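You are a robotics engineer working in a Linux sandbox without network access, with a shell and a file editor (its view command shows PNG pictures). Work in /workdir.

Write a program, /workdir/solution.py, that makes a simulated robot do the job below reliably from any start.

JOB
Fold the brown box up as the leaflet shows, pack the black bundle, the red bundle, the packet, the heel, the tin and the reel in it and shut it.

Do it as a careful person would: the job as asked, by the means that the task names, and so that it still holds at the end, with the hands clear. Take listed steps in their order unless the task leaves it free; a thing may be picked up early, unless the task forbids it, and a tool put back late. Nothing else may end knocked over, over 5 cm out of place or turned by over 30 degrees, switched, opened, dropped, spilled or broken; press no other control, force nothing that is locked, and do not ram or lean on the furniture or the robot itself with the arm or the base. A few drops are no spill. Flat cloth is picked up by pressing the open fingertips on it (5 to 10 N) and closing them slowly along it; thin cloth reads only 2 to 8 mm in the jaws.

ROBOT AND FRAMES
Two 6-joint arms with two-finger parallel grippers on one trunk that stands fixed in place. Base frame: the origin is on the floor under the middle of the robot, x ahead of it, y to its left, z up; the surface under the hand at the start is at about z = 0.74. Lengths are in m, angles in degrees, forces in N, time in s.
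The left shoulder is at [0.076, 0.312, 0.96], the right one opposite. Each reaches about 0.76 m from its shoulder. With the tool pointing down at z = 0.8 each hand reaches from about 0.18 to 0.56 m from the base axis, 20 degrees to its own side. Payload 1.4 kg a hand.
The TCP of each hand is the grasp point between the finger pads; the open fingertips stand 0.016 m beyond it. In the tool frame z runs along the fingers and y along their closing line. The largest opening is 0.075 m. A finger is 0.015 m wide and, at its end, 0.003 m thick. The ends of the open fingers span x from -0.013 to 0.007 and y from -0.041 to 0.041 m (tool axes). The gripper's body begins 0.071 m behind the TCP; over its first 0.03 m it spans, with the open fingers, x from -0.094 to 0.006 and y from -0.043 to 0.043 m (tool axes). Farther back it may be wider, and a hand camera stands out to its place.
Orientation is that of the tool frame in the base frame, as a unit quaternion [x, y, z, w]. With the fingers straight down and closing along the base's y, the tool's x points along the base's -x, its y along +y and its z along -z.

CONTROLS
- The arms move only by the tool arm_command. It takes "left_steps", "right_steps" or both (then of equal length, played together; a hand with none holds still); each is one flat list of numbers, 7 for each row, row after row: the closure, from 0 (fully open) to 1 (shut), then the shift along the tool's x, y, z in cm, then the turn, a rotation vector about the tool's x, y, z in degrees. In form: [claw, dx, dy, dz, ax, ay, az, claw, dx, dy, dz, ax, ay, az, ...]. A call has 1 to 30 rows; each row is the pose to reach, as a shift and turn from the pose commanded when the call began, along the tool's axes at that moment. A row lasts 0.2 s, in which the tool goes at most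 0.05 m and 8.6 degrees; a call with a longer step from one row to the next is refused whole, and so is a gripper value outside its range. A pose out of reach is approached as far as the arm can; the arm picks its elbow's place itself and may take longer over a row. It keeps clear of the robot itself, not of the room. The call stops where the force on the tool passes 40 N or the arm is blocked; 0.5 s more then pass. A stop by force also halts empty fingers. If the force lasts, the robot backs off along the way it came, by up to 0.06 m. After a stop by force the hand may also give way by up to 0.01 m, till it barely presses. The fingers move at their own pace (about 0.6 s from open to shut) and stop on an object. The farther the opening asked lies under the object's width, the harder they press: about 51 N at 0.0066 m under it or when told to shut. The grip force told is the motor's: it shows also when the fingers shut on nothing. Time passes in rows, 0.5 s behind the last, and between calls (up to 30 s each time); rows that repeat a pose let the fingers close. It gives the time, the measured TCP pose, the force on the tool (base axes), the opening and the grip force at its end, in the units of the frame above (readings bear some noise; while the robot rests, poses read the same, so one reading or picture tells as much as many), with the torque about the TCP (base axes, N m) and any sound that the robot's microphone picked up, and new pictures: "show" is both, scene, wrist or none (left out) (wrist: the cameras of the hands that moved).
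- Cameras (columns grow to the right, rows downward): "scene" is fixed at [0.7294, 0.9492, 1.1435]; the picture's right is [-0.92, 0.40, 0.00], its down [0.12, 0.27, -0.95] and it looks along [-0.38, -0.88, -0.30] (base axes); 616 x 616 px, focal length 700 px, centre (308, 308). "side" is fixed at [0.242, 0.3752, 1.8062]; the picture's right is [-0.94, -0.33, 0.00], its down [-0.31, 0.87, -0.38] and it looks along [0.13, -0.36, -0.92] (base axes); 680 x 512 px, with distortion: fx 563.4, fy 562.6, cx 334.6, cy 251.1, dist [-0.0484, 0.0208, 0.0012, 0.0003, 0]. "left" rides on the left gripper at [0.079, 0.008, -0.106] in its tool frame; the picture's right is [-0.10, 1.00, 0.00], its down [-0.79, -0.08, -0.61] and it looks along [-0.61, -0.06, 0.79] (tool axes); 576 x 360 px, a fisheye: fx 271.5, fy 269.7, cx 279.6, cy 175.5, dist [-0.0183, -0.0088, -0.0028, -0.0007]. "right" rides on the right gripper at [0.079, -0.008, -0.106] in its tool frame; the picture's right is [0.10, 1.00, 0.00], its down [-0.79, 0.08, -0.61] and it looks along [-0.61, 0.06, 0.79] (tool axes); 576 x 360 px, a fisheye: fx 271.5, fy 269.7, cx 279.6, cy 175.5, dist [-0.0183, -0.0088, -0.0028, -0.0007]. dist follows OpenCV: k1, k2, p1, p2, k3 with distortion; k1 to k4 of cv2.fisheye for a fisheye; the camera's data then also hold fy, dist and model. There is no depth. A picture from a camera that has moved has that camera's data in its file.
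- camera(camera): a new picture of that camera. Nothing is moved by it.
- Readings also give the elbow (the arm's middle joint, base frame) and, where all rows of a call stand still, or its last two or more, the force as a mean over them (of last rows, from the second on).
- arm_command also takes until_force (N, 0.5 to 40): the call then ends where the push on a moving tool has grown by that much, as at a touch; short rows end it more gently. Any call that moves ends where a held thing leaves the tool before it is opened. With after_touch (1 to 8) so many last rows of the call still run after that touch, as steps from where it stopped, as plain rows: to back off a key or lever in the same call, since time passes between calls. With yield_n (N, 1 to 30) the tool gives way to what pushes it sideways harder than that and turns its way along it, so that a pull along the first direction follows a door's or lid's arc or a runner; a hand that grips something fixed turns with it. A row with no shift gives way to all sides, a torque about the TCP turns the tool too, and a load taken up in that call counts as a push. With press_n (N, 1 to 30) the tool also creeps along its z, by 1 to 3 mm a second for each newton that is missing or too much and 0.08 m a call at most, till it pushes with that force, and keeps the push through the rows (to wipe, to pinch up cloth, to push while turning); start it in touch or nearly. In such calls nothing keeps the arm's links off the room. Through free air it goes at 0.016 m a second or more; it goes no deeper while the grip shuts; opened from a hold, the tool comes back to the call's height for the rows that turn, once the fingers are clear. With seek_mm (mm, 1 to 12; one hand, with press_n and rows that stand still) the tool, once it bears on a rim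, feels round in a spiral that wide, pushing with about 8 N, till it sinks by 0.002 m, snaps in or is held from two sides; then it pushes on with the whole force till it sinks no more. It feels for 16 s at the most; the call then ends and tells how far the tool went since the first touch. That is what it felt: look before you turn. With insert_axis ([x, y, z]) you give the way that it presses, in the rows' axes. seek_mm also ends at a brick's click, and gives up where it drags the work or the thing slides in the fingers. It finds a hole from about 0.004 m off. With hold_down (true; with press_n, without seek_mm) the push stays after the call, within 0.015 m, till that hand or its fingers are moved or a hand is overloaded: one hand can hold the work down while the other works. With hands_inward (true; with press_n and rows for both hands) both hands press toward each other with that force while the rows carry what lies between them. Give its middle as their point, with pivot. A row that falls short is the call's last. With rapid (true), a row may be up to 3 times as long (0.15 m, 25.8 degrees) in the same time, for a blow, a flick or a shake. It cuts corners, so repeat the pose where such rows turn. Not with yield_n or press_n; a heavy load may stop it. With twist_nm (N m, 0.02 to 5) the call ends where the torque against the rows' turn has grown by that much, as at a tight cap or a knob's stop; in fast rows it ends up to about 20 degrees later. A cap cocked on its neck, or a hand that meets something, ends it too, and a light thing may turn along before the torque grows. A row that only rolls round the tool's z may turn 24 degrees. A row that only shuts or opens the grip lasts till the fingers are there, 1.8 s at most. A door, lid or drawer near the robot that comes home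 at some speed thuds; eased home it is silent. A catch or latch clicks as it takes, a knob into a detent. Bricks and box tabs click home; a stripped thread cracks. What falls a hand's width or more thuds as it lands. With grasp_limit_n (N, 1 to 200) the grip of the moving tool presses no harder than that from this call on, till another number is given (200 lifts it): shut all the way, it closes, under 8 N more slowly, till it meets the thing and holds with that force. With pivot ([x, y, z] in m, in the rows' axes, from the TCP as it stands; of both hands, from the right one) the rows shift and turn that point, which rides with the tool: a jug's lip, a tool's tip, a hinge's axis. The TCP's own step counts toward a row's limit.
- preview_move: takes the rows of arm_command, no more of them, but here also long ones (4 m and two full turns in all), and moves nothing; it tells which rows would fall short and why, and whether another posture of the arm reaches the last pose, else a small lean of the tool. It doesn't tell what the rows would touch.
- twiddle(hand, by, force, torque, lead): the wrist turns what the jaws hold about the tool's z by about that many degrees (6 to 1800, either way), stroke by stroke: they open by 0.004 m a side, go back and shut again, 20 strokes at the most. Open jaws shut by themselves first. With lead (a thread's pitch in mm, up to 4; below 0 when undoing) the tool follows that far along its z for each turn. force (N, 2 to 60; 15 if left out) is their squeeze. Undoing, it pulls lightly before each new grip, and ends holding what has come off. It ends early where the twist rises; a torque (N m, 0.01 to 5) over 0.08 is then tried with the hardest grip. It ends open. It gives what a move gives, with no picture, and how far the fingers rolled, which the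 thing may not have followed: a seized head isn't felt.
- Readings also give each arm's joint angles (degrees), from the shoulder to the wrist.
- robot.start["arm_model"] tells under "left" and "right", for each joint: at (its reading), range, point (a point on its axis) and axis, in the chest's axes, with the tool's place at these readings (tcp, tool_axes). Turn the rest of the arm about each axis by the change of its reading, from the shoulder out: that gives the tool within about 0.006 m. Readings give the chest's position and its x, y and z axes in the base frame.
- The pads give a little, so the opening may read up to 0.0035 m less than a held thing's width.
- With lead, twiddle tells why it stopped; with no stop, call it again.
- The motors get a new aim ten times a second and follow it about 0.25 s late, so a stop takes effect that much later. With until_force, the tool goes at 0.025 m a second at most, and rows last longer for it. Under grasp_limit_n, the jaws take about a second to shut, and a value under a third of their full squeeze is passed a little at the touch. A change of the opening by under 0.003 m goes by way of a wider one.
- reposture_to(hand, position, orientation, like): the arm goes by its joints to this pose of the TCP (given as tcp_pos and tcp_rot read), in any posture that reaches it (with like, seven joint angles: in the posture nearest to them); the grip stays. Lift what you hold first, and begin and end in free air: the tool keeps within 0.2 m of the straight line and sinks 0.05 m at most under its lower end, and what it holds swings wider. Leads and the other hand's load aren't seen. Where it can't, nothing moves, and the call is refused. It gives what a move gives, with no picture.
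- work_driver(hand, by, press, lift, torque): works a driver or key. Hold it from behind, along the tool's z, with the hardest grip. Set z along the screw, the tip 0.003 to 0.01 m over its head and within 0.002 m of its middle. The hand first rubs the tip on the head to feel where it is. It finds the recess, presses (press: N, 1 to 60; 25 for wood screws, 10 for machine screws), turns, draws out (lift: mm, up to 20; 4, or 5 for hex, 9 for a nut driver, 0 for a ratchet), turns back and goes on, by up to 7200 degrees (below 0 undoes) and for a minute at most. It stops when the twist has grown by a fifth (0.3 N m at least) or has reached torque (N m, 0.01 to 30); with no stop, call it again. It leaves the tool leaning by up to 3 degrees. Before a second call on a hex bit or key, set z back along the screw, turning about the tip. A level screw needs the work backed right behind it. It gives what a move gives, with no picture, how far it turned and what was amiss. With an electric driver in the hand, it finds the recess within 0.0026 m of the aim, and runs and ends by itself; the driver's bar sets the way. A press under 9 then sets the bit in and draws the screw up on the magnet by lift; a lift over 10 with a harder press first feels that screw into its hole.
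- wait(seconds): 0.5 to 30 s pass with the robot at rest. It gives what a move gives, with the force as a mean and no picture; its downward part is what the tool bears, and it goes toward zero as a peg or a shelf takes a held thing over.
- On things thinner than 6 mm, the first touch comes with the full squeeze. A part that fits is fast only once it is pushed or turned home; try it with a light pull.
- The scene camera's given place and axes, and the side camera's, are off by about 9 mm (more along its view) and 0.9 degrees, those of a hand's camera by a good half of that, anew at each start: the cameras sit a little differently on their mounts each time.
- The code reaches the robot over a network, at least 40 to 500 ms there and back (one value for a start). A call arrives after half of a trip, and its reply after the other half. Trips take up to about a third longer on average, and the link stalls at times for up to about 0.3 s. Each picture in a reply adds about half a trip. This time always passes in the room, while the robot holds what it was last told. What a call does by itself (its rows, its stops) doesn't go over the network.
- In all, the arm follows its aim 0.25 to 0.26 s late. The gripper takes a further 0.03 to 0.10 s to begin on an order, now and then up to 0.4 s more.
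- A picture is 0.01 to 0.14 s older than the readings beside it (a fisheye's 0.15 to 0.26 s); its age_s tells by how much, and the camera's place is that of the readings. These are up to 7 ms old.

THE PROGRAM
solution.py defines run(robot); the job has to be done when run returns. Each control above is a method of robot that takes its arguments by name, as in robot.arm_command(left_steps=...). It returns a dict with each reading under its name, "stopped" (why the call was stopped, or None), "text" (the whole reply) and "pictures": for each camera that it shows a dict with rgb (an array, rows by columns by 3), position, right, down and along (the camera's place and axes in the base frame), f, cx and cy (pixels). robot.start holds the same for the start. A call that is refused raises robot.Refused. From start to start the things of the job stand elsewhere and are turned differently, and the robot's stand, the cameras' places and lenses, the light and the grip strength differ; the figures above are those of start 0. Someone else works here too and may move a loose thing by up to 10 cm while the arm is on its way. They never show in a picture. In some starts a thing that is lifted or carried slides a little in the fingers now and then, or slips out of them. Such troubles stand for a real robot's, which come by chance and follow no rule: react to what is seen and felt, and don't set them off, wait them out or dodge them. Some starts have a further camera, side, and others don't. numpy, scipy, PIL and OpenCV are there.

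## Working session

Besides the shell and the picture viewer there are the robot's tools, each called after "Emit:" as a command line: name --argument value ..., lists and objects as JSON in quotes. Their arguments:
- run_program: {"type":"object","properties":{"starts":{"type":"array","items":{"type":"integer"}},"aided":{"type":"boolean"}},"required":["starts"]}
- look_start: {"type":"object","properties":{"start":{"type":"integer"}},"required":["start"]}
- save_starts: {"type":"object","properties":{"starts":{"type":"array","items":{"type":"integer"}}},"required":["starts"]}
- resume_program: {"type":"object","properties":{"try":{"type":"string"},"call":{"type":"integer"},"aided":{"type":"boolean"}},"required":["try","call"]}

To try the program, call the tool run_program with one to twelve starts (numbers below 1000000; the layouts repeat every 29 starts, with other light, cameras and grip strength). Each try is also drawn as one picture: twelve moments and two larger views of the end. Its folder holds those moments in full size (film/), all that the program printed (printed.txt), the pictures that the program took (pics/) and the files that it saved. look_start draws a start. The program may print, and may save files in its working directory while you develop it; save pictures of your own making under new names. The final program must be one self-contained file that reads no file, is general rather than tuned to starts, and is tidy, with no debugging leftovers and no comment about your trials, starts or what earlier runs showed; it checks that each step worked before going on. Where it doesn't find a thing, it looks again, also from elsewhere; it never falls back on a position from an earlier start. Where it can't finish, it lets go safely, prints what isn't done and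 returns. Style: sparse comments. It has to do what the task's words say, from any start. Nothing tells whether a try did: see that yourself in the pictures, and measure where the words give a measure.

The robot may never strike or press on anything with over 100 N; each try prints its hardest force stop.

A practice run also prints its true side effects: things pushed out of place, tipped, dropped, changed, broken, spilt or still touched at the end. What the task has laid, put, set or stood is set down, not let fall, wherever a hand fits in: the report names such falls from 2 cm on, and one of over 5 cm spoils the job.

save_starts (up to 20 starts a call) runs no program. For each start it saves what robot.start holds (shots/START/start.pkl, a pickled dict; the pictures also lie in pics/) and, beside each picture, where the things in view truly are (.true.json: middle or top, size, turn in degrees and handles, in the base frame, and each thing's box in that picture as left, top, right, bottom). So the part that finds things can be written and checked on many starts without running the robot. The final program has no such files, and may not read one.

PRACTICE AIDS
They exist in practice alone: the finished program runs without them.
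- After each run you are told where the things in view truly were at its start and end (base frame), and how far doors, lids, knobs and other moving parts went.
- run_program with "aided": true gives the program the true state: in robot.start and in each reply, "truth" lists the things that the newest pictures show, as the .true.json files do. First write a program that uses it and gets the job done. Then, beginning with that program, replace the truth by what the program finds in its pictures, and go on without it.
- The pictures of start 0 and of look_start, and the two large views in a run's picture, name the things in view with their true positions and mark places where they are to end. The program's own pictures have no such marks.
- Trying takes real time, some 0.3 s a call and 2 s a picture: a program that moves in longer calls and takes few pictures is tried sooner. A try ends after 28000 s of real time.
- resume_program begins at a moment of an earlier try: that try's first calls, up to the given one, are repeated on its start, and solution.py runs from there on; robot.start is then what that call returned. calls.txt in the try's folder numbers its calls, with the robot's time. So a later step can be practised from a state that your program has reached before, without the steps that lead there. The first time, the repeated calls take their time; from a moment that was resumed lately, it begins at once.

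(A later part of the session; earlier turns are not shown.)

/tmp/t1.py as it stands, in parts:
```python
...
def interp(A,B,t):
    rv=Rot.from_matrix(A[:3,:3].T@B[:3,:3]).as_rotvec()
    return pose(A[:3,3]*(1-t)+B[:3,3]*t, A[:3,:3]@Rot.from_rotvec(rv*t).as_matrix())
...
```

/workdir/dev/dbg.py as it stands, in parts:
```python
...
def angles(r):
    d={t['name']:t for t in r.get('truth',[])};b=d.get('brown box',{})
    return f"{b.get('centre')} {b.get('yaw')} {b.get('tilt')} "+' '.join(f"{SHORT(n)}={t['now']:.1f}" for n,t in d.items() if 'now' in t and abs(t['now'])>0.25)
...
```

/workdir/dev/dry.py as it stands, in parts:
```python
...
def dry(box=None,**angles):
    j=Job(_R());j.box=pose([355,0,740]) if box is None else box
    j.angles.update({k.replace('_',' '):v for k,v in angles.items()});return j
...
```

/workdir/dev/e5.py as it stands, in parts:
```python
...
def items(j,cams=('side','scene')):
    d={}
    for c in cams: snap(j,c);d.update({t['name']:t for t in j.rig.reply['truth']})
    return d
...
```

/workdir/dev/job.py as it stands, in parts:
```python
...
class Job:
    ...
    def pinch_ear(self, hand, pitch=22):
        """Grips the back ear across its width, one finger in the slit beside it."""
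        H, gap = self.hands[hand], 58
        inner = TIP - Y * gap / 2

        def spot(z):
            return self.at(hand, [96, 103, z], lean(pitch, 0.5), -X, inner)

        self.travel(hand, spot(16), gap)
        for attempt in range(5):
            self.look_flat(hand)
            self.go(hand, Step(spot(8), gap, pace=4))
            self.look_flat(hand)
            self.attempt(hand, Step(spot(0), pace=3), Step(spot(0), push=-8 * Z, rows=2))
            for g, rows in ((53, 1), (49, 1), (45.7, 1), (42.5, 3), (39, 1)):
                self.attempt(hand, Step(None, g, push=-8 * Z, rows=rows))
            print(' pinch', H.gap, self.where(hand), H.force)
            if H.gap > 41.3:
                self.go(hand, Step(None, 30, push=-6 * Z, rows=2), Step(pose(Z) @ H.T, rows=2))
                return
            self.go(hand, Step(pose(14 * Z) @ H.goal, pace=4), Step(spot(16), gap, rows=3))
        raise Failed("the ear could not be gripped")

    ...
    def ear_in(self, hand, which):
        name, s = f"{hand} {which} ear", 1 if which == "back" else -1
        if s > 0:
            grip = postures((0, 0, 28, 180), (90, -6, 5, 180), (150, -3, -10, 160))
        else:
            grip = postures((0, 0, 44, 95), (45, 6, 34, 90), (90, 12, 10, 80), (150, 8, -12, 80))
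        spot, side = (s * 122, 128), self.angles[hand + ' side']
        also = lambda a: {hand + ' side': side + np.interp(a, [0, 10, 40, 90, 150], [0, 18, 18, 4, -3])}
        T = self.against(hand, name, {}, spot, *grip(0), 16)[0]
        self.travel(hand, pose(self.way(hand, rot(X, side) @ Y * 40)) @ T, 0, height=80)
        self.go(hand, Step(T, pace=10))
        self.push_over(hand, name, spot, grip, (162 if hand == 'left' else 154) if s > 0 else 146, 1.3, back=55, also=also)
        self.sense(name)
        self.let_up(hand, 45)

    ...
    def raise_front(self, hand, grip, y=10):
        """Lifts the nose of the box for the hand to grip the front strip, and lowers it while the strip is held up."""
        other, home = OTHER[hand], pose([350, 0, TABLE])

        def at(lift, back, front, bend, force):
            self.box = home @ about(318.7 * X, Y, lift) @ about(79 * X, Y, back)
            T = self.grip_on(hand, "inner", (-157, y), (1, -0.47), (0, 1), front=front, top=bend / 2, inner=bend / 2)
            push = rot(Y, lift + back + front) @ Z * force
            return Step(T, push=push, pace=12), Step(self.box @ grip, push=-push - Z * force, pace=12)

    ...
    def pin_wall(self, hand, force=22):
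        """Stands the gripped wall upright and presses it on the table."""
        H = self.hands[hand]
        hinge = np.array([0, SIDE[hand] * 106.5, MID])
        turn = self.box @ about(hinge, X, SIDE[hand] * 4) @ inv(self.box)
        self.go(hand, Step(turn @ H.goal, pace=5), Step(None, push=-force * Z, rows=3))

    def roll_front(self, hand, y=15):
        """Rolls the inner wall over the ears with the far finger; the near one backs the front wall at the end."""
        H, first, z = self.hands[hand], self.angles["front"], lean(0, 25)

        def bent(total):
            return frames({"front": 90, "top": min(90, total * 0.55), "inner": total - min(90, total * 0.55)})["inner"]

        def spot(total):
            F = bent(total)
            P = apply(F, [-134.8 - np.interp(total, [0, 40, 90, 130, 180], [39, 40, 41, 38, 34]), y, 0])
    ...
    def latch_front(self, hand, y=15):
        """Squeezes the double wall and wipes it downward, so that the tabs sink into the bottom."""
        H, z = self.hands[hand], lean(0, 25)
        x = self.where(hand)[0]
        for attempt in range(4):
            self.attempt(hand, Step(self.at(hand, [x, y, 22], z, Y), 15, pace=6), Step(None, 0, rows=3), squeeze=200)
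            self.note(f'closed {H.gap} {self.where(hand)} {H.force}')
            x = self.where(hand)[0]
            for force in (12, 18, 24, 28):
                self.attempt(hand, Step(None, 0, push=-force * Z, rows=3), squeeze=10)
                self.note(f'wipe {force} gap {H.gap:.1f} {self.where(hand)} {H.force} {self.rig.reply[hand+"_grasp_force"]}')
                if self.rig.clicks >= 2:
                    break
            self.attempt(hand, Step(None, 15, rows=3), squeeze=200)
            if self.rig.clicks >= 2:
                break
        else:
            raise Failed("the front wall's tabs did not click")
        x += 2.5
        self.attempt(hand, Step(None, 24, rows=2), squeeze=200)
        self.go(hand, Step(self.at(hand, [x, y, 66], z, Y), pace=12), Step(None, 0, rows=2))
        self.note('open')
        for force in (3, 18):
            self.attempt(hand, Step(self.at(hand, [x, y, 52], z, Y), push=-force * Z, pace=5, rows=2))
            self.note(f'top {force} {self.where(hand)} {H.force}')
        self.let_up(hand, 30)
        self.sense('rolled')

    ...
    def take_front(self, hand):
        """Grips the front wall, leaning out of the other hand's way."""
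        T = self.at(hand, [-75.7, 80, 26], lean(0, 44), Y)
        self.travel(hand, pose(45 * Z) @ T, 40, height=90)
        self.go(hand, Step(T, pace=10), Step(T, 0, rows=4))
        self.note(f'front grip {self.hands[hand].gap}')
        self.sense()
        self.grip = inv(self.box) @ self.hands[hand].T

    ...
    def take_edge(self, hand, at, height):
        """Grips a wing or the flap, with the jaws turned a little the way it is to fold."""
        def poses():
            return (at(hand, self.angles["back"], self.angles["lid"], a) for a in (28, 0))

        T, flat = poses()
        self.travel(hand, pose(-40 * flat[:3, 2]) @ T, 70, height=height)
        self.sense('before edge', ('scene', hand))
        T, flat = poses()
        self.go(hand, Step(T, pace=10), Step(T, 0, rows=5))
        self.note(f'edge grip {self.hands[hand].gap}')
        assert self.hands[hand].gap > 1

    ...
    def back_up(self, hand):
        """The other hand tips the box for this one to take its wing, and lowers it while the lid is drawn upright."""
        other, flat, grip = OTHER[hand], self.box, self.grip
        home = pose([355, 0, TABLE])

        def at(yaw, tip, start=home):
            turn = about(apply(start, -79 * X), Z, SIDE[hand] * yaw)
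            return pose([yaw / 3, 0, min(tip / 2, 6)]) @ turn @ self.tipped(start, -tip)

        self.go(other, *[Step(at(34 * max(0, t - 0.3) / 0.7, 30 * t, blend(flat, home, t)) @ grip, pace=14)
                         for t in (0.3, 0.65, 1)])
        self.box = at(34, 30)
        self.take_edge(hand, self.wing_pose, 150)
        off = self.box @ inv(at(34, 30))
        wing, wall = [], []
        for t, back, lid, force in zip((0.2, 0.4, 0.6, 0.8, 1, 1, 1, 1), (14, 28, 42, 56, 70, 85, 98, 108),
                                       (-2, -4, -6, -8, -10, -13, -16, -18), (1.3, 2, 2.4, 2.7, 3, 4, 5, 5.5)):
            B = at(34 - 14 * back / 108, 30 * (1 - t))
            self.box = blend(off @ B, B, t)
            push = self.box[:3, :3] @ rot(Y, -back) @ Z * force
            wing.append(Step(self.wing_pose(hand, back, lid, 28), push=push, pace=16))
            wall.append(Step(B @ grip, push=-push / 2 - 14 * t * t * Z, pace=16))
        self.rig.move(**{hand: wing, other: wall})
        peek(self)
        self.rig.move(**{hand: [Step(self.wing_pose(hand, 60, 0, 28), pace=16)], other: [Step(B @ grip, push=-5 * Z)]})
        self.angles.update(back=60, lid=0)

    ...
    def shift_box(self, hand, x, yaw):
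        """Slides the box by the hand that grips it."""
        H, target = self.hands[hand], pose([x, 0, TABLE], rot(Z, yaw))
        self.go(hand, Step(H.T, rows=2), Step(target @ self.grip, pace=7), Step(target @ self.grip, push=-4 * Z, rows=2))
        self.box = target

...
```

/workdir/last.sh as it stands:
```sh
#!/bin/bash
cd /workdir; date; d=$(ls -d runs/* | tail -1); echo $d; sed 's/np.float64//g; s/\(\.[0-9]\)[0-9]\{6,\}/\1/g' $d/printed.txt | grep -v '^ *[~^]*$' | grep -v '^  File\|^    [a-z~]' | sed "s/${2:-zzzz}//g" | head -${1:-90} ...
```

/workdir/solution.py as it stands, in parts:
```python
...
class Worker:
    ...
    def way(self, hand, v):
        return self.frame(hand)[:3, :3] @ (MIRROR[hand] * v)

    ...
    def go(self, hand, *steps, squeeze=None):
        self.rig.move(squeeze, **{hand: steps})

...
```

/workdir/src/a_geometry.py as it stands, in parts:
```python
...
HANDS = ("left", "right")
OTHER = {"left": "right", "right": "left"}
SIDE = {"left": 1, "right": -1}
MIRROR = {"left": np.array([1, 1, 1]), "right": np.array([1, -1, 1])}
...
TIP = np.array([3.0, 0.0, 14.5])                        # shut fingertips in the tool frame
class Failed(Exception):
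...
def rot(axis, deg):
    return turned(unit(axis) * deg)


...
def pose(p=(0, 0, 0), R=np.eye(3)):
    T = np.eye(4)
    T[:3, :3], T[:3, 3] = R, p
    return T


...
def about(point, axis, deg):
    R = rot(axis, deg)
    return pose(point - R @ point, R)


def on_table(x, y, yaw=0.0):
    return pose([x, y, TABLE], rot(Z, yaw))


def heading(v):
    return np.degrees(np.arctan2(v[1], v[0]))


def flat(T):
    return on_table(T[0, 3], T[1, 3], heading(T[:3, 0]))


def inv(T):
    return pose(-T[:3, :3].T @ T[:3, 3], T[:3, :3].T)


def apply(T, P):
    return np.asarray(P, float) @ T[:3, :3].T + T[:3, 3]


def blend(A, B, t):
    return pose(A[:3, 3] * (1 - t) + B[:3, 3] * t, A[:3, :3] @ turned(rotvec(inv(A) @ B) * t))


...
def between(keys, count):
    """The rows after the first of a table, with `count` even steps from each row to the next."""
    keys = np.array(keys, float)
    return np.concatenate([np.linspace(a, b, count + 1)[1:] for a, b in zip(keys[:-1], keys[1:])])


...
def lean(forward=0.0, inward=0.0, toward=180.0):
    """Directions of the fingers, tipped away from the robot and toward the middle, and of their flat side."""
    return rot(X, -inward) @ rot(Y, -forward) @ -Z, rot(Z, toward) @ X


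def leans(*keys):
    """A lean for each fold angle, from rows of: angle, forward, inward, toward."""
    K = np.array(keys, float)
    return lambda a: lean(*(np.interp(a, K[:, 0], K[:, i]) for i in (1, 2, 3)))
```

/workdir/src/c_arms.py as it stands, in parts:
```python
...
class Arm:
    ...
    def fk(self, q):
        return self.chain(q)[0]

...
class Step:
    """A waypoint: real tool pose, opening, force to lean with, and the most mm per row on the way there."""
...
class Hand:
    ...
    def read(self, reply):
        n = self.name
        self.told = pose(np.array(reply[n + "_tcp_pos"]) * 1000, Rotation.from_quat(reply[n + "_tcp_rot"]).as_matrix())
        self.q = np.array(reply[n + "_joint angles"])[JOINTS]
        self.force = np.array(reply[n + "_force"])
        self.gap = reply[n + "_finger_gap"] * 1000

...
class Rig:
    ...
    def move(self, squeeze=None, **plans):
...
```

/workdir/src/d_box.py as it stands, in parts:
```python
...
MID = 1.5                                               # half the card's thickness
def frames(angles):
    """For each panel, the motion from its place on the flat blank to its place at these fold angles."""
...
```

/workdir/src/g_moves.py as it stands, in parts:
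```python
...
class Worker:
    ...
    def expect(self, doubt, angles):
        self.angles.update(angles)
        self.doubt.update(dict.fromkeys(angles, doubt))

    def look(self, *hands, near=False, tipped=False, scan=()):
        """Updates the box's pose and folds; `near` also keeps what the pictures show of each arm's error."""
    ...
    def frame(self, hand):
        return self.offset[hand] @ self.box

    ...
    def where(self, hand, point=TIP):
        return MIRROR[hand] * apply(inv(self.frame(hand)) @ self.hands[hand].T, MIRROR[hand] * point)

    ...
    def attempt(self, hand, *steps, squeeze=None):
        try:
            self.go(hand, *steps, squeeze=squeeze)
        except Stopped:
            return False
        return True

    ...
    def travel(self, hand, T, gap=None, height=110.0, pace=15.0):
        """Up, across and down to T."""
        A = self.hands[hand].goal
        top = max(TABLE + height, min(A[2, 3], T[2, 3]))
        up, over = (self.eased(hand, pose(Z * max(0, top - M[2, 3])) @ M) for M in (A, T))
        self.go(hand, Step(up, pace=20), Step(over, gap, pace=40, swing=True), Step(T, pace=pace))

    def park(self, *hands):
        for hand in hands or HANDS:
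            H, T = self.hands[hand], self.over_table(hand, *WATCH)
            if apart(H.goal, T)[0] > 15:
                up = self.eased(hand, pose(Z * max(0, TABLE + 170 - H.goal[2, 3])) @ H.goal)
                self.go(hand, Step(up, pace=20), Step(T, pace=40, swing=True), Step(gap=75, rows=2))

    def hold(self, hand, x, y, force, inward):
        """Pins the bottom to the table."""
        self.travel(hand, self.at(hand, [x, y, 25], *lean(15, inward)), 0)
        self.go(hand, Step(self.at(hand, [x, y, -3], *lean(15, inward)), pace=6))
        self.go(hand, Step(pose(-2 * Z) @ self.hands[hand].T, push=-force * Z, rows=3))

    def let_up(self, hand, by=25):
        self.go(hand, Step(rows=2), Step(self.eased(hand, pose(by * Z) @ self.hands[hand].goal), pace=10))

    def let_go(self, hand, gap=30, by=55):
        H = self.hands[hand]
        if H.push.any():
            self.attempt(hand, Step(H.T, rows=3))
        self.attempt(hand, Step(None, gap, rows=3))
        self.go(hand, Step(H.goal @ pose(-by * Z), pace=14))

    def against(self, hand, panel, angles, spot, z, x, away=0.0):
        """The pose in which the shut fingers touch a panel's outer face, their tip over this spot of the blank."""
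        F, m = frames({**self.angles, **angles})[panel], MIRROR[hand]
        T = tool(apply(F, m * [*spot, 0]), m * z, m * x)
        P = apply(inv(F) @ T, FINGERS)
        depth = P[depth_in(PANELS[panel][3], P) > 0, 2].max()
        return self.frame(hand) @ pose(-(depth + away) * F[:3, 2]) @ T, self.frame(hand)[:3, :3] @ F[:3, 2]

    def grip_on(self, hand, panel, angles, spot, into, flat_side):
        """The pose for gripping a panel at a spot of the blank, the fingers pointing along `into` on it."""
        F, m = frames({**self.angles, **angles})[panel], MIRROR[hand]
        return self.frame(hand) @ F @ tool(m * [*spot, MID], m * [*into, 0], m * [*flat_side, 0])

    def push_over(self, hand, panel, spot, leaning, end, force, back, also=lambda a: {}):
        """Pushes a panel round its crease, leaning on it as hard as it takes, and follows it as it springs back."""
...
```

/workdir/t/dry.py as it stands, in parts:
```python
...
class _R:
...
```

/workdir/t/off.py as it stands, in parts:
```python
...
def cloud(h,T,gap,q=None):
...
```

```bash
cd /workdir; sed -n 856,866p runs/030_start10/solution.py; head -22 runs/030_start10/printed.txt | cut -c1-170 | sed 's/np.float64//g; s/\(\.[0-9]\)[0-9]\{6,\}/\1/g'; sed -n 13,75p runs/072_start10/printed.txt | cut -c1-190 | sed 's/np.float64//g; s/\(\.[0-9]\)[0-9]\{6,\}/\1/g; s/Lside=[0-9.]*//; s/Rside=[0-9.]*//;s/[LR][fb]ear=[0-9.]*//g; s/  */ /g'
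```

```text
def run(robot):
    j=Job(robot);j.box=load_cal(j.rig,10)
    j.park('right');j.park('left')
    j.sense('start',('side',))
    j.pinch_ear('left');j.slide('left',pose([368,0,740]));j.sense('slid')
    g=j.side_up('left');j.push_over('left','left side',(10,145),g,135,5,back=70);j.sense('rest')
    j.let_up('left',50);j.let_up('right');j.park('left');j.sense('',('side',));j.save('a')
    j.pinch_ear('right');j.sense()
    g=j.side_up('right');j.push_over('right','right side',(10,145),g,140,6,back=70);j.sense('rest')
    j.let_up('right',50);j.park('right');j.let_up('left');j.sense('',('side',));j.save('b')
    j.hold('left',112,30,15,lean(15,22))
#3 start [0.392, 0.04, 0.741] -90.0 0 
 pinch 42.4 [ 96.4 129.6   2.2] [ 0.9 -0.6  5.2]
#16 slid [0.374, 0.002, 0.741] -89.0 0 Lbear=0.5 Lside=0.6
#20 turned [0.373, 0.002, 0.741] -89.0 0 Lbear=-1.6 Lside=44.9
#22 released [0.373, 0.002, 0.741] -89.0 0 Lbear=1.2 Lside=18.7
 press ((1.3), (7.1)) [13.9 84.6 30.4] [3.9 4.2 1.9]
#28 pressed [0.373, 0.001, 0.741] -89.0 0 Lside=135.5 Lbear=-2.2 Lfear=-2.2
#29 rest [0.373, 0.001, 0.741] -89.0 0 Lside=76.0 Lbear=-1.2 Lfear=-1.2
#33  [0.373, 0.001, 0.741] -89.0 0 Lside=76.0
== saved a at call 33
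 pinch 42.1 [ 96.6 131.7   1.5] [-1.1 -0.2  5.4]
#44  [0.373, 0.004, 0.742] -89.0 0 Lfear=-1.2
#48 turned [0.374, 0.002, 0.741] -89.0 0 Rbear=-4.1 Lside=75.7 Rside=43.2 Lfear=-1.2
#50 released [0.374, 0.001, 0.741] -89.0 0 Rbear=1.4 Rside=18.1 Lside=75.7 Lfear=-1.2
 press ((-1.4), 6) [11.6 74.7 30.7] [-1.6 -2.2  4.2]
#54 pressed [0.373, 0.001, 0.741] -89.0 0 Rside=134.7 Lside=75.7 Rbear=-1.0 Rfear=-1.0 Lfear=-1.2
#55 rest [0.373, 0.001, 0.741] -89.0 0 Rside=71.6 Lside=75.7 Rbear=-1.0 Rfear=-1.0 Lfear=-1.2
#59  [0.373, 0.001, 0.741] -89.0 0 Lside=75.7 Lfear=-1.2 Rside=71.6 Lbear=-1.2
== saved b at call 59
 press ((-1.8), 1.3) [-38.1  91.9  30.8] [-0.6 -1.6  0. ]
#66 pressed [0.373, 0.001, 0.741] -89.0 0 Rfear=152.9 Rside=61.9 Lbear=-1.1
#67 right front ear [0.373, 0.001, 0.741] -89.0 0 Rfear=82.0 Lbear=-1.1 Rside=62.0
 press ((-5.0), 1.3) [31.9 97.5 19. ] [ 0.8 -0.6 -0.9]
#99 pressed [0.377, -0.007, 0.741] -90.0 0 
#100 left back ear [0.377, -0.007, 0.741] -90.0 0 
 OFF 101 left 25 mm 3.0 deg [30.1 69. 32.4 82.8 86.7 23.3] [-0.5 -0.1 -0.3]
#107 [0.377, -0.007, 0.742] -90.0 0 
== saved c at call 107
#109 wall [0.377, -0.007, 0.742] -90.0 0 
 wall grip 2.0 [ 24.6 115. 15.2] [ 26. -113.6 14.1]
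#111 gripped [0.382, -0.008, 0.742] -91.0 0 bwall=0.4 
#112 nose up [0.367, -0.004, 0.826] -90.0 23 bwall=6.1 
#114 strip grip 2.1 [0.361, -0.006, 0.828] -90.0 25 innerwall=8.6 walltop=8.2 fwall=2.4 bwall=7.0
#116 front folded [0.35, -0.009, 0.759] -92.0 12 innerwall=5.2 walltop=6.6 fwall=90.5 bwall=12.5
#120 front rests [0.355, -0.002, 0.76] -90.0 13 innerwall=1.4 walltop=1.4 fwall=44.5 bwall=11.4
#121 under [0.355, -0.002, 0.76] -90.0 13 innerwall=1.4 walltop=1.4 fwall=44.4 bwall=11.5
#123 front up [0.358, -0.001, 0.741] -92.0 0 innerwall=3.0 walltop=3.5 fwall=73.6 bwall=1.1
#125 pinned [0.36, -0.003, 0.741] -93.0 0 innerwall=2.8 walltop=3.3 fwall=73.4 bwall=0.8
#128 front up [0.361, -0.002, 0.741] -93.0 0 innerwall=4.4 walltop=5.0 fwall=89.0 bwall=0.8
#129 aim 20 at 34.0 f 5.0 gap 55 [-57.7 11.4 92.9] [-5.5 1.6 3.2] [0.361, -0.002, 0.741] -93.0 0 innerwall=12.6 walltop=14.9 fwall=90.6 bwall=
#130 aim 54.0 at 49.0 f 3.0 gap 55 [-56. 10.5 76.1] [-5.1 1.3 5.1] [0.362, -0.002, 0.741] -93.0 0 innerwall=12.6 walltop=34.1 fwall=90.6 bwa
#131 aim 69.0 at 68.0 f 3.1 gap 55 [-51. 11.2 66.4] [-3.5 0.7 7. ] [0.362, -0.002, 0.741] -93.0 0 walltop=54.3 innerwall=12.5 fwall=90.6 bwa
#132 aim 88.0 at 93.0 f 3.0 gap 55 [-48.2 11.2 54.1] [-3.4 -0.2 7.1] [0.362, -0.002, 0.741] -93.0 0 walltop=77.6 innerwall=12.2 fwall=90.6 Lsi
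#133 aim 113.0 at 110.0 f 3.0 gap 52 [-48. 9.4 45.7] [-3.1 4.7 16.3] [0.362, -0.002, 0.741] -93.0 0 walltop=90.5 innerwall=12.9 fwall=90.6 L
#134 aim 130.0 at 111.0 f 3.0 gap 43 [-42.2 5.2 42.8] [-2.4 4.1 16.9] [0.362, -0.002, 0.741] -93.0 0 walltop=89.8 innerwall=16.0 fwall=90.5 L
#135 aim 131.0 at 117.0 f 5.2 gap 43 [-39. 2.5 37.6] [-1.2 1.6 14.5] [0.362, -0.002, 0.741] -93.0 0 innerwall=24.3 walltop=87.2 fwall=90.6 L
#136 aim 137.0 at 145.0 f 6.8 gap 38 [-46.9 12.8 17.5] [ 1.4 -1.4 3.9] [0.362, -0.002, 0.741] -93.0 0 innerwall=46.2 fwall=90.0 walltop=95.5 Ls
#138 hooked [0.362, -0.002, 0.741] -93.0 0 innerwall=46.2 fwall=90.0 walltop=95.5 
#139 150 gap 26.8 ((159.0), array([-57. , 12. , 15.8])) [ 0.6 -0.1 5.5] [0.362, -0.002, 0.741] -93.0 0 innerwall=58.0 fwall=89.9 walltop=96.6 Rf
#140 165 gap 18.6 ((169.0), array([-64.3, 11.3, 16. ])) [0.3 0.7 4.5] [0.362, -0.002, 0.741] -93.0 0 innerwall=84.8 fwall=90.0 walltop=80.3 Rfear
#141 180 gap 9.0 ((180.0), array([-73.5, 11.5, 15.7])) [1.8 0.1 1.2] [0.362, -0.002, 0.741] -93.0 0 innerwall=108.4 fwall=90.0 walltop=71.7 Rfear
#143 closed 8.6 [-75.3 10.3 16.2] [-0.1 -0.5 -0.4] [0.362, -0.002, 0.741] -93.0 0 innerwall=112.1 fwall=90.4 walltop=67.9 
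#144 wipe 12 gap 9.7 [-78.5 11.3 9.5] [-1.3 0.2 14.2] 12.9 [0.362, -0.002, 0.741] -93.0 0 fwall=90.5 innerwall=102.3 walltop=78.1 
 SOUND 145 heard: click, click
#145 wipe 18 gap 9.3 [-80.2 11.8 2.2] [ 0. 1. 20.9] 11.2 [0.362, -0.002, 0.741] -93.0 0 fwall=90.5 innerwall=100.1 walltop=80.3 
#148 open [0.362, -0.002, 0.741] -93.0 0 walltop=80.1 innerwall=98.9 fwall=89.5 
#149 top 3 [-81. 15.9 53.3] [-1.2 2.6 11.2] [0.362, -0.002, 0.741] -93.0 0 walltop=80.1 innerwall=98.9 fwall=89.5 
#150 top 18 [-85. 18.6 50.3] [-1.1 1.1 25.5] [0.362, -0.002, 0.741] -93.0 0 walltop=80.1 innerwall=98.9 fwall=89.5 
#151 rolled [0.362, -0.002, 0.741] -93.0 0 walltop=80.1 innerwall=98.9 fwall=89.5 
#154 [0.362, -0.002, 0.741] -93.0 0 walltop=80.1 innerwall=98.9 fwall=89.5 
== saved e at call 154
#156 front grip 8.6 [0.362, -0.002, 0.742] -93.0 0 innerwall=99.9 fwall=89.9 walltop=80.6 
#156 [0.362, -0.002, 0.742] -93.0 0 innerwall=99.9 fwall=89.9 walltop=80.6 
#161 [0.361, -0.002, 0.741] -94.0 0 innerwall=99.9 fwall=90.1 walltop=80.6 bwall=0.8
#165 before edge back~0 lid~-1 [0.338, -0.044, 0.782] -125.0 29 innerwall=100.2 fwall=89.6 walltop=80.3 Rlwing=1.4 
#166 edge grip 2.3 [0.337, -0.045, 0.783] -126.0 29 Rlwing=27.9 innerwall=100.2 fwall=89.6 walltop=80.3 lflap=1.2 lid=-1.7
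#168 back~93 lid~2 [0.365, -0.037, 0.747] -112.0 3 Rlwing=28.5 innerwall=100.2 fwall=89.9 walltop=80.3 lflap=1.2 
 left off [ 8.3 -10.1 -0.6] [-2.4 -3.2 -1.6] F [ 1. 1.1 11.5] push [ 2.5 -0.9 -13.2]
 right off [ 1.3 -8.9 4.1] [-2.4 -1.1 -0.5] F [ 3.5 -3.8 2.1] push [-4.9 1.8 -1.7]
#171 (400, 20, -30, 45, 52, 166) [0.4, -0.034, 0.742] -63.0 0 Rlwing=160.5 lflap=-12.7 innerwall=100.3 fwall=89.6 walltop=80.2 lid=37.4 
#172 back~55 [0.4, -0.034, 0.742] -63.0 0 Rlwing=160.5 lflap=-12.7 innerwall=100.3 fwall=89.6 walltop=80.2 lid=37.4 
 left off [ 4.7 -6.2 0.2] [ 0.1 -2. -1.4] F [-0.4 7.4 11.3] push [ 0. 0. -4.]
 right off [-1.9 -2.7 6.9] [-2.5 1.7 1.8] F [ 0.2 -5.2 1.9] push [0. 0. 0.]
#173 (360, 0, -5, 40, 32, 90) [0.362, -0.008, 0.741] -86.0 0 Rlwing=90.7 innerwall=100.3 fwall=89.8 walltop=80.2 lflap=-1.1 lid=28.7
#178 wing back~36 lid~18 [0.361, -0.009, 0.741] -86.0 0 innerwall=100.3 fwall=89.8 walltop=80.2 Rlwing=87.4 lflap=-1.1
#186 back~35 lid~16 back~34 lid~17 [0.355, -0.004, 0.741] -90.0 0 Rlwing=87.3 walltop=79.5
#188 front grip 8.3 [0.354, -0.005, 0.742] -90.0 0 walltop=79.6 innerwall=100.8 fwall=89.6 bwall=33.8 
#188 [0.354, -0.005, 0.742] -90.0 0 walltop=79.6 innerwall=100.8 fwall=89.6 bwall=33.8 
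#191 [0.35, -0.004, 0.742] -79.0 0 walltop=79.6 innerwall=100.8 fwall=89.6 bwall=33.8 
#194 before edge back~36 lid~16 [0.349, -0.003, 0.742] -78.0 1 walltop=79.6 innerwall=100.8 fwall=89.6 lflap=-1.1 
 OFF 195 left 24 mm 2.8 deg [ 4.6 41.5 82.7 38.6 43.9 -19.6] [ 3.4 0.6 -0.3]
#195 edge grip 1.9 [0.349, -0.003, 0.742] -78.0 1 Llwing=28.0 walltop=79.6 innerwall=100.8 fwall=89.6 lid=14.7 lflap=-1.1 
 OFF 196 left 7 mm 7.0 deg [ 45.1 55.7 50.8 64.8 152. 83.4] [3.4 8.6 1.9]
 OFF 197 left 11 mm 6.6 deg [ 45.1 55.8 50.3 67.7 152.7 86.1] [1.6 8.6 1.3]
 OFF 198 left 12 mm 6.4 deg [ 45.2 55.8 50.3 68. 152.9 86.5] [2.5 9.3 1.7]
```

```bash
cd /workdir; cat > src/h_fold.py <<'EOF'


# ---- folding

SIDE_LEANS = leans((90, 10, 45, 180), (135, 10, 25, 180))
EAR_LEANS = {"front": leans((0, 0, 44, 95), (45, 6, 34, 90), (90, 12, 10, 80), (150, 8, -12, 80)),
             "back": leans((0, 0, 28, 180), (90, -6, 5, 180), (150, -3, -10, 160))}
ROLL_LEAN = lean(0, 25, 90)
EDGE_GRIPS = {"wing": ((244, 128), (-0.6, -1), (-1, 0)), "flap": ((301, 36), (-1, -0.6), (0, 1))}


class Folder(Worker):
    """Card springs back by some 40 %, so every crease is folded well past the angle at which it is to rest."""
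    home = grip = None

    def pinch_ear(self, hand):
        """Grips the flat back ear across its width, one finger in the slit beside it."""
        H, gap = self.hands[hand], 58

        def spot(z):
            return self.at(hand, [96, 103, z], *lean(22, 0.5), TIP - Y * gap / 2)

        self.travel(hand, spot(16), gap)
        for _ in range(5):
            self.look(hand, near=True)
            self.go(hand, Step(spot(8), gap, pace=4))
            self.look(hand, near=True)
            self.attempt(hand, Step(spot(0), pace=3), Step(spot(0), push=-8 * Z, rows=2))
            for opening, rows in ((53, 1), (49, 1), (45.7, 1), (42.5, 3), (39, 1)):
                self.attempt(hand, Step(None, opening, push=-8 * Z, rows=rows))
            if H.gap > 41.3:
                return self.go(hand, Step(None, 30, push=-6 * Z, rows=2), Step(pose(Z) @ H.T, rows=2))
            self.go(hand, Step(pose(14 * Z) @ H.goal, pace=4), Step(spot(16), gap, rows=3))
        raise Failed("the ear could not be gripped")

    def side_up(self, hand):
        H, name, other = self.hands[hand], hand + " side", OTHER[hand]
        if self.angles[name] < 12:
            self.pinch_ear(hand)
            self.hold(other, 0, 25, 18, 25)
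            crease = apply(self.frame(hand), MIRROR[hand] * [0, 106.5, MID])
            path = [about(crease, SIDE[hand] * self.box[:3, 0], a) @ H.T for a in (8, 16, 24, 32, 40, 48, 30)]
            self.go(hand, *[Step(T, pace=4) for T in path], Step(None, 52, rows=3))
            self.go(hand, Step(H.goal @ pose(-30 * Z), pace=6))
            self.expect(9, {name: 18})
        else:
            self.hold(other, 0, 25, 18, 25)
        self.look(near=True)
        if self.angles[name] < 10:
            raise Failed("the side wall stayed flat")
        T = self.against(hand, name, {}, (10, 147), *SIDE_LEANS(self.angles[name]), 4)[0]
        self.travel(hand, pose(self.way(hand, [0, 22, 3])) @ T, 0, height=70)
        self.go(hand, Step(T, pace=6))
        self.push_over(hand, name, (10, 145), SIDE_LEANS, 138, 5.5, 70)
        self.expect(10, {name: 75})
        self.let_up(hand, 50)
        self.park(hand)
        self.let_up(other)

    def ear_in(self, hand, which):
        name, wall, leaning = f"{hand} {which} ear", hand + " side", EAR_LEANS[which]
        spot, end = ((122, 128), 160) if which == "back" else ((-122, 128), 146)
        T = self.against(hand, name, {}, spot, *leaning(self.angles[name]), 16)[0]
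        self.travel(hand, pose(self.way(hand, rot(X, self.angles[wall]) @ Y * 40)) @ T, 0, height=80)
        self.look(near=True)
        side = self.angles[wall]
        self.go(hand, Step(self.against(hand, name, {}, spot, *leaning(self.angles[name]), 16)[0], pace=10))
        self.push_over(hand, name, spot, leaning, end, 1.3, 55,
                       lambda a: {wall: side + np.interp(a, [0, 10, 40, 90, 150], [0, 18, 18, 4, -3])})
        self.expect(14, {name: 0.57 * end})
        self.expect(7, {wall: side - 4})
        self.let_up(hand, 45)

    def ears_in(self, hand):
        self.hold(OTHER[hand], 112, 30, 15, 22)
        for which, least in EARS.items():
            if self.angles[f"{hand} {which} ear"] < least:
                self.ear_in(hand, which)
        self.park(hand)
        self.let_up(OTHER[hand], 60)

    def take_wall(self, hand):
        """Grips a side wall deep down and stands it upright."""
        H, name = self.hands[hand], hand + " side"

        def at(least=0.0):
            return self.grip_on(hand, name, {name: max(least, self.angles[name])}, (26, 121), (0.14, -1), (-1, 0))

        self.travel(hand, at() @ pose(-50 * Z), 30, height=125)
        self.look(near=True)
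        self.go(hand, Step(at(), pace=8), Step(at(), 0, rows=4))
        self.check_grip(hand, 1, 5)
        self.go(hand, Step(at(86), pace=6))
        self.grip = inv(self.box) @ H.goal
        self.expect(4, {name: 86})

    def check_grip(self, hand, least, most):
        if not least < self.hands[hand].gap < most:
            raise Failed(f"the {hand} hand missed its grip")

    def raise_front(self, hand):
        """Lifts the nose of the box for the hand to grip the front strip, and lowers it while the strip is held up."""
        other, y = OTHER[hand], 10

        def held(lift, back, front, bend, force):
            self.box = self.placed(hand, -5) @ about(318.7 * X, Y, lift) @ about(79 * X, Y, back)
            T = self.grip_on(hand, "inner", dict(front=front, top=bend / 2, inner=bend / 2), (-157, y), (1, -0.47), (0, 1))
            push = rot(Y, lift + back + front) @ Z * force
            return Step(T, push=push, pace=12), Step(self.box @ self.grip, push=-push - Z * force, pace=12)

        def under(back, front, force, away=0.0):
            self.box = self.placed(hand, -5) @ about(79 * X, Y, back)
            T, normal = self.against(hand, "inner", dict(front=front, top=0, inner=0), (-160, y),
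                                     rot(Y, -back) @ lean(6, 25)[0], Y, away)
            return Step(T, push=normal * force, pace=8), Step(self.box @ self.grip, push=-Z * 2.5 * force, pace=8)

        def both(at, keys):
            self.rig.move(**dict(zip((hand, other), zip(*(at(*key) for key in keys)))))

        self.offset[hand] = np.eye(4)
        if self.angles["front"] < 35:
            self.go(other, held(0, 5, 0, 0, 0)[1], held(14, 10, 0, 0, 0)[1])
            straight, T = (held(14, 10, self.angles["front"], bend, 0)[0].T for bend in (0, 20))
            self.travel(hand, pose(-40 * straight[:3, 2]) @ T, 66, height=215, pace=14)
            self.go(hand, Step(T, pace=12), Step(T, 0, rows=5))
            self.check_grip(hand, 1, 5)
            both(held, between([(14, 10, 0, 20, 0), (10, 11, 22, 18, 3), (0, 13, 66, 12, 3), (0, 12, 92, 10, 3)], 4))
            both(held, [(0, 14, 60, 4, 0)])
            self.let_go(hand, 30, 40)
            self.go(hand, Step(under(14, 46, 0, 9)[0].T @ pose(-45 * Z), 0, pace=15))
        else:
            self.go(other, under(14, 0, 0)[1])
            self.travel(hand, under(14, self.angles["front"], 0, 9)[0].T @ pose(-45 * Z), 0, height=160)
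        self.go(hand, Step(under(14, max(46, self.angles["front"]), 0, 9)[0].T, pace=10))
        both(under, np.linspace((14, max(52, self.angles["front"]), 1), (0, 78, 3), 4))
        self.expect(6, dict(front=74, top=3, inner=3))

    def pin_wall(self, hand):
        """Stands the gripped wall upright and presses it on the table."""
        turn = about(apply(self.box, MIRROR[hand] * [0, 106.5, MID]), SIDE[hand] * self.box[:3, 0], 4)
        self.go(hand, Step(turn @ self.hands[hand].goal, pace=5), Step(None, push=-22 * Z, rows=3))

    def roll_front(self, hand, y=15):
        """Rolls the inner wall over the ears with the far finger; the near one backs the front wall at the end."""
        H = self.hands[hand]

        def spot(total):
            top = min(90, total * 0.55)
            F = frames(dict(front=90, top=top, inner=total - top))["inner"]
            P = apply(F, [-134.8 - np.interp(total, [0, 40, 90, 130, 180], [39, 40, 41, 38, 34]), y, 0])
            return P - X * np.interp(total, [0, 15, 90, 130], [5, 3, 1.5, 0]), F[:3, 2]

        def step(total, force, slack, rows):
            P, normal = spot(total)
            gap = max(0, (45 if total < 90 else P[0] + 80.5) + slack)
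            push = self.way(hand, normal * force * [1 if total < 90 else 0.3, 1, 1])
            return Step(self.at(hand, P, *ROLL_LEAN, TIP + Y * gap / 2), gap, push, pace=6, rows=rows)

        for a in np.linspace(self.angles["front"], 90, 3)[1:]:
            T, normal = self.against(hand, "inner", dict(front=a), (-166, y), *ROLL_LEAN)
            self.go(hand, Step(T, push=normal * 3, pace=6))
        self.go(hand, step(0, 3, 10, 6))
        self.expect(3, dict(front=90))
        self.expect(40, dict(top=50, inner=10))
        path, total, force = np.array([spot(t)[0] for t in range(181)]), 0, 5.0
        for _ in range(20):
            aim = min(total + 20, 140)
            self.go(hand, step(aim, force, np.interp(aim, [110, 140], [10, 3]), 2))
            total = np.linalg.norm((path - self.where(hand, TIP + Y * H.gap / 2))[:, ::2], axis=1).argmin()
            force = np.clip(force + (aim - total - 4) * 0.15, 3, 16)
            if total > 130:
                break
        else:
            raise Failed("the inner wall does not pass the ears")
        for total in (150, 165, 180):
            self.attempt(hand, step(total, force, -1, 3))
        self.attempt(hand, Step(None, 3, rows=2))
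        self.expect(4, dict(top=80, inner=100))
        self.expect(3, {f"{h} side": 89 for h in HANDS} | {f"{h} front ear": 90 for h in HANDS})

    def latch_front(self, hand, y=15):
        """Squeezes the double wall and wipes it downward, so that the tabs sink into the bottom."""
        for _ in range(4):
            T = self.at(hand, [self.where(hand)[0], y, 22], *ROLL_LEAN)
            self.attempt(hand, Step(T, 15, pace=6), Step(None, 0, rows=3), squeeze=200)
            self.check_grip(hand, 6, 13)
            for force in (12, 18, 24, 28):
                if self.rig.clicks < 2:
                    self.attempt(hand, Step(None, 0, push=-force * Z, rows=3), squeeze=10)
            self.attempt(hand, Step(None, 15, rows=3), squeeze=200)
            if self.rig.clicks >= 2:
                break

    def front_up(self):
        self.take_wall("right")
        self.raise_front("left")
        self.pin_wall("right")
        self.look(near=True)
        self.roll_front("left")
        self.latch_front("left")
        self.attempt("left", Step(None, 24, rows=2))
        self.go("left", Step(self.at("left", [-76, 15, 80], *ROLL_LEAN), pace=12))
        self.let_go("right")

    def take_front(self, hand):
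        """Grips the front wall, leaning out of the other hand's way."""
        def at(z):
            return self.at(hand, [-75.7, 80, z], *lean(0, 44, 90))

        self.travel(hand, at(71), 40, height=90)
        self.look(near=True)
        self.go(hand, Step(at(71), pace=10), Step(at(26), pace=10), Step(at(26), 0, rows=4))
        self.check_grip(hand, 6, 13)
        self.look(near=True)
        self.grip = inv(self.frame(hand)) @ self.hands[hand].T

    def placed(self, hand, x=0.0, y=0.0, yaw=0.0):
        return self.home @ pose([x, SIDE[hand] * y, 0], rot(Z, SIDE[hand] * yaw))

    def shift_box(self, hand, target):
        """Slides the box by the hand that grips it."""
        T = target @ self.grip
        self.go(hand, Step(self.hands[hand].T, rows=2), Step(T, pace=7), Step(T, push=-4 * Z, rows=2))
        self.box = target

    def edge_pose(self, hand, panel, back, lid, fold):
        return self.grip_on(hand, panel, {"back": back, "lid": lid, panel: fold}, *EDGE_GRIPS[panel.split()[-1]])

    def take_edge(self, hand, panel, height, tipped=False):
        """Grips a wing or the flap, with the jaws turned a little the way it is to fold."""
        def at(away):
            now = self.angles["back"], self.angles["lid"]
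            straight, T = (self.edge_pose(hand, panel, *now, self.angles[panel] + a) for a in (0, 28))
            return pose(-away * straight[:3, 2]) @ T

        self.travel(hand, at(40), 70, height=height)
        self.look(near=True, tipped=tipped)
        self.go(hand, Step(at(40), pace=10), Step(at(0), pace=10), Step(at(0), 0, rows=5))
        self.check_grip(hand, 1, 5)
        self.expect(40, {panel: self.angles[panel] + 28})

    def carry(self, hand, panel, *keys):
        """Leads a gripped panel through rows of: box x, y and yaw, back wall, lid, fold. The other hand leads the box."""
        B = inv(self.home) @ self.box
        now = B[0, 3], SIDE[hand] * B[1, 3], SIDE[hand] * heading(B[:3, 0]), *map(self.angles.get, ("back", "lid", panel))
        steps, holds = [], []
        for a, b in zip((now, *keys), keys):
            for key in between([a, b], int(np.abs(np.subtract(b, a)).max() / 8) + 1):
                self.box = self.placed(hand, *key[:3])
                steps.append(Step(self.edge_pose(hand, panel, *key[3:]), pace=16))
                holds.append(Step(self.box @ self.grip, push=-4 * Z, pace=16))
        self.rig.move(**{hand: steps, OTHER[hand]: holds})

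    def back_up(self, hand):
        """The other hand tips the box for this one to take its wing, and lowers it while the lid is drawn upright."""
        other, first, wing = OTHER[hand], flat(self.box), hand + " wing"

        def at(yaw, tip, start=self.home):
            turn = about(apply(start, -79 * X), Z, SIDE[hand] * yaw)
            return pose([yaw / 3, 0, min(tip / 2, 6)]) @ turn @ start @ about(-79 * X, Y, -tip)

        self.go(other, *[Step(at(34 * (t - 0.3) / 0.7, 30 * t, blend(first, self.home, t)) @ self.grip, pace=14)
                         for t in (0.3, 0.65, 1)])
        self.box = at(34, 30)
        self.expect(2.5, {n: self.angles[n] for n in ("back", "lid", "flap")})
        self.take_edge(hand, wing, 150, tipped=True)
        off, steps, holds = self.box @ inv(at(34, 30)), [], []
        for t, back, lid, force in zip((0.2, 0.4, 0.6, 0.8, 1, 1, 1, 1), (14, 28, 42, 56, 70, 85, 98, 108),
                                       (-2, -4, -6, -8, -10, -13, -16, -18), (1.3, 2, 2.4, 2.7, 3, 4, 5, 5.5)):
            B = at(34 - 14 * back / 108, 30 * (1 - t))
            self.box = blend(off @ B, B, t)
            push = self.box[:3, :3] @ rot(Y, -back) @ Z * force
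            steps.append(Step(self.edge_pose(hand, wing, back, lid, 28), push=push, pace=16))
            holds.append(Step(B @ self.grip, push=-push / 2 - 14 * t * t * Z, pace=16))
        self.rig.move(**{hand: steps, other: holds})
        self.rig.move(**{hand: [Step(self.edge_pose(hand, wing, 60, 0, 28), pace=16)],
                         other: [Step(B @ self.grip, push=-5 * Z)]})
        self.expect(25, dict(back=60, lid=0))

    def wing_in(self, hand):
        other, wing, first = OTHER[hand], hand + " wing", self.angles["back"] < 20
        self.take_front(other)
        if first:
            self.back_up(hand)
        else:
            self.shift_box(other, self.placed(hand, -5, 0, 12))
            self.take_edge(hand, wing, 170)
        self.carry(hand, wing, (5, 0, 0, 45, 62 if first else 45, max(50, self.angles[wing])), (30, 10, -18, 45, 45, 120),
                   (45, 20, -30, 45, 52, 166), (25, 10, -18, 42, 36, 120), (5, 0, -5, 40, 32, 90))
        self.let_go(hand, 40)
        self.expect(8, {"back": 35, "lid": 18, wing: 87})
        self.park(hand)
        self.shift_box(other, self.home)
        self.let_go(other, 40)

    def flap_in(self):
        self.take_front("right")
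        self.shift_box("right", self.placed("left", -40, 0, 36))
        self.take_edge("left", "flap", 200)
        self.carry("left", "flap", (-10, 0, 15, 20, 8, 140), (-5, 0, 15, 34, 16, 74))
        self.let_go("left", 40)
        self.expect(8, dict(back=27, lid=18, flap=70))
        self.park("left")
        self.shift_box("right", self.placed("left", -5))
        self.let_go("right", 40)


EARS = {"front": 70, "back": 85}
EOF
cat t/dry.py >/dev/null; cat > /tmp/d1.py <<'EOF'
exec(open('/workdir/t/off.py').read());exec(open('/workdir/t/dry.py').read())
hx,hy=map(float,sys.argv[1:3])
LOW={}
_s=Rig.send
XS,YS=np.arange(-180,361,20),np.arange(-340,341,20);MAP=np.full((len(XS),len(YS)),99.)
def _s2(self,rows,*a):
    for n in LOG:
        for q,gap in LOG[n]:
            P=np.concatenate(list(cloud(n,self.hands[n].arm.fk(q),gap,q)[0].values()))-[hx,hy,740];P=P[P[:,2]<60]
            i=np.clip(np.round((P[:,0]+180)/20).astype(int),0,len(XS)-1);k=np.clip(np.round((P[:,1]+340)/20).astype(int),0,len(YS)-1);np.minimum.at(MAP,(i,k),P[:,2])
    _s(self,rows,*a)
Rig.send=_s2
Worker.look=lambda s,*a,**k:None;Folder.check_grip=lambda *a:None
j=Folder(_R());j.box=j.home=on_table(hx,hy);j.rig.clicks=2
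_at=Worker.attempt
def fake(s,h,*a,**k):
    r=_at(s,h,*a,**k)
    if a[0].gap==39: s.hands[h].gap=42
    return r
Worker.attempt=fake
j.park()
for f,a in [(j.side_up,('left',)),(j.side_up,('right',)),(j.ears_in,('right',)),(j.ears_in,('left',)),(j.front_up,()),(j.wing_in,('right',)),(j.wing_in,('left',)),(j.flap_in,())]:
    try: f(*a)
    except Failed as e: print('FAILED',f.__name__,e)
    j.park()
if len(sys.argv)>3:
    print('     '+''.join('%4d'%y for y in YS[::-1] if abs(y)>=140))
    for x,r in zip(XS,MAP):
        if r.min()<60: print('%4d '%x+''.join(('%4d'%v if v<60 else '   .') for y,v in zip(YS[::-1],r[::-1]) if abs(y)>=140))
EOF
time python3 /tmp/d1.py 355 0 map | cut -c1-150
```

```text
   park ['left'] lroom=9
   hold<side_up ['right'] rbody-table=16 rcam-PLATE=14
   side_up ['left'] lbody-table=38 apart=1
   side_up ['left'] apart=6
   travel<side_up ['left'] lbody-table=26 apart=17
   side_up ['left'] lbody-table=23
   push_over<side_up ['left'] lbody-table=36
   hold<side_up ['left'] lbody-table=16 lcam-PLATE=14
   side_up ['right'] rbody-table=38 apart=1
   side_up ['right'] apart=6
   travel<side_up ['right'] rbody-table=26 apart=16
   side_up ['right'] rbody-table=23
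   push_over<side_up ['right'] rbody-table=36
   hold<ears_in ['left'] lbody-table=6 lcam-table=35
   travel<ear_in<ears_in ['right'] rbody-PLATE=26 rcam-PLATE=34
   ear_in<ears_in ['right'] rbody-PLATE=27 rcam-PLATE=35 rcam-table=24
   push_over<ear_in<ears_in ['right'] rbody-PLATE=31 rcam-table=38 apart=17
   push_over<ear_in<ears_in ['right'] apart=17
   push_over<ear_in<ears_in ['right'] rbody-PLATE=33 apart=14
   let_up<ear_in<ears_in ['right'] rbody-PLATE=33
   push_over<ear_in<ears_in ['right'] apart=0
   push_over<ear_in<ears_in ['right'] apart=5
   push_over<ear_in<ears_in ['right'] apart=1
   let_up<ear_in<ears_in ['right'] apart=30
   park<ears_in ['right'] rroom=5
   hold<ears_in ['right'] rbody-table=6 rcam-table=35
   travel<ear_in<ears_in ['left'] lbody-PLATE=26 lcam-PLATE=34
   ear_in<ears_in ['left'] lbody-PLATE=27 lcam-PLATE=35 lcam-table=24
   push_over<ear_in<ears_in ['left'] lbody-PLATE=31 lcam-table=38 apart=17
   push_over<ear_in<ears_in ['left'] apart=17
   push_over<ear_in<ears_in ['left'] lbody-PLATE=33 apart=14
   let_up<ear_in<ears_in ['left'] lbody-PLATE=33
   push_over<ear_in<ears_in ['left'] apart=1
   push_over<ear_in<ears_in ['left'] apart=5
   push_over<ear_in<ears_in ['left'] apart=2
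   let_up<ear_in<ears_in ['left'] apart=30
   park<ears_in ['left'] lroom=5
   raise_front<front_up ['right'] rroom=8
   travel<raise_front<front_up ['left'] ltip-PLATE=29 lfinger-PLATE=40
   raise_front<front_up ['left'] ltip-PLATE=27 lfinger-PLATE=34
   both<raise_front<front_up ['left', 'right'] apart=30
   raise_front<front_up ['left'] ltip-PLATE=38
   raise_front<front_up ['left'] ltip-PLATE=39 lfinger-PLATE=28 lcam-PLATE=36
   fake<roll_front ['left'] apart=37
   let_go<front_up ['right'] apart=40
   take_front<wing_in ['left'] lcam-table=32
   back_up<wing_in ['left'] lcam-table=28
   back_up<wing_in ['right', 'left'] lcam-table=26
   carry<wing_in ['right', 'left'] lcam-PLATE=16 lcam-table=32 apart=17
   shift_box<wing_in ['left'] lcam-table=31
   take_front<wing_in ['right'] rcam-table=32
   shift_box<wing_in ['right'] rcam-table=30
   carry<wing_in ['left', 'right'] rcam-PLATE=16 rcam-table=32 apart=17
   shift_box<wing_in ['right'] rcam-table=31
   take_front<flap_in ['right'] rcam-table=32
   shift_box<flap_in ['right'] rroom=7 rcam-table=29
   carry<flap_in ['left', 'right'] rcam-table=35
   shift_box<flap_in ['right'] rcam-table=33
      340 320 300 280 260 240 220 200 180 160 140-140-160-180-200-220-240-260-280-300-320-340
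-180    .   .   .   .   .   .   .   .  59  43   .   .  43  59   .   .   .   .   .   .   .   .
-160    .  47  27  35   .   .  38  33  34  33  33  33  33  34  33  38   .   .  35  27  47   .
-140    .  40  25  33  43  49  32  32  33  18  31  31  18  33  32  32  49  43  33  25  40   .
-120    .  39  24  33  33  40  31  32  33  14   7   7  14  33  32  31  38  33  33  24  39   .
-100    .   .  52  38  32  33  32  38  42  49  37  37  49  42  38  32  33  32  38  52   .   .
 -80    .   .   .  52  31  32  39  57   .  39  15  15  39   .  57  39  32  31  52   .   .   .
 -60    .   .   .   .  46  32  40  58   .  33  16  14  33   .  58  40  32  31  37   .   .   .
 -40    .   .   .   .  46  41  37   .   .  26  17  17  26  57   .  45  35  30  41   .   .   .
 -20    .   .   .  36  25  22  27  47  50  20  19 -32  20  50  47  27  22  25  36   .   .   .
   0    .   .   .  37  25  23  17   8  -3  -9  -8 -32  -9  -3   8  17  23  25  37   .   .   .
  20    .   .   .  34  27  25  19  10  -3  -8  -5  -5  -8  -3  10  19  25  27  34   .   .   .
  40    .   .   .  36  30  25  22  16 -13 -13   6   6 -13 -13  16  22  27  30  36   .   .   .
  60    .   .   .  38  32  29  31  32 -31 -31   7   7 -31 -31  32  31  29  32  38   .   .   .
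  80    .   .   .  37  31  37  40  49 -12 -12  -4  -4 -12 -12  49  40  37  31  37   .   .   .
 100    .   .   .   .  56  50   .   .  23  -9   0   0  -9  23   .   .  50  56   .   .   .   .
 120    .   .   .   .   .   .   .   .  35  28   4   4  28  35   .   .   .   .   .   .   .   .
 140    .   .   .   .   .   .   .   .  45  28   9   9  28  45   .   .   .   .   .   .   .   .
 160    .   .   .   .   .   .   .   .  49  31  35  35  31  49   .   .   .   .   .   .   .   .
 180    .   .   .   .   .   .   .   .  49  56   .   .  56  49   .   .   .   .   .   .   .   .
real	0m38.258s
user	0m37.903s
sys	0m0.232s
```

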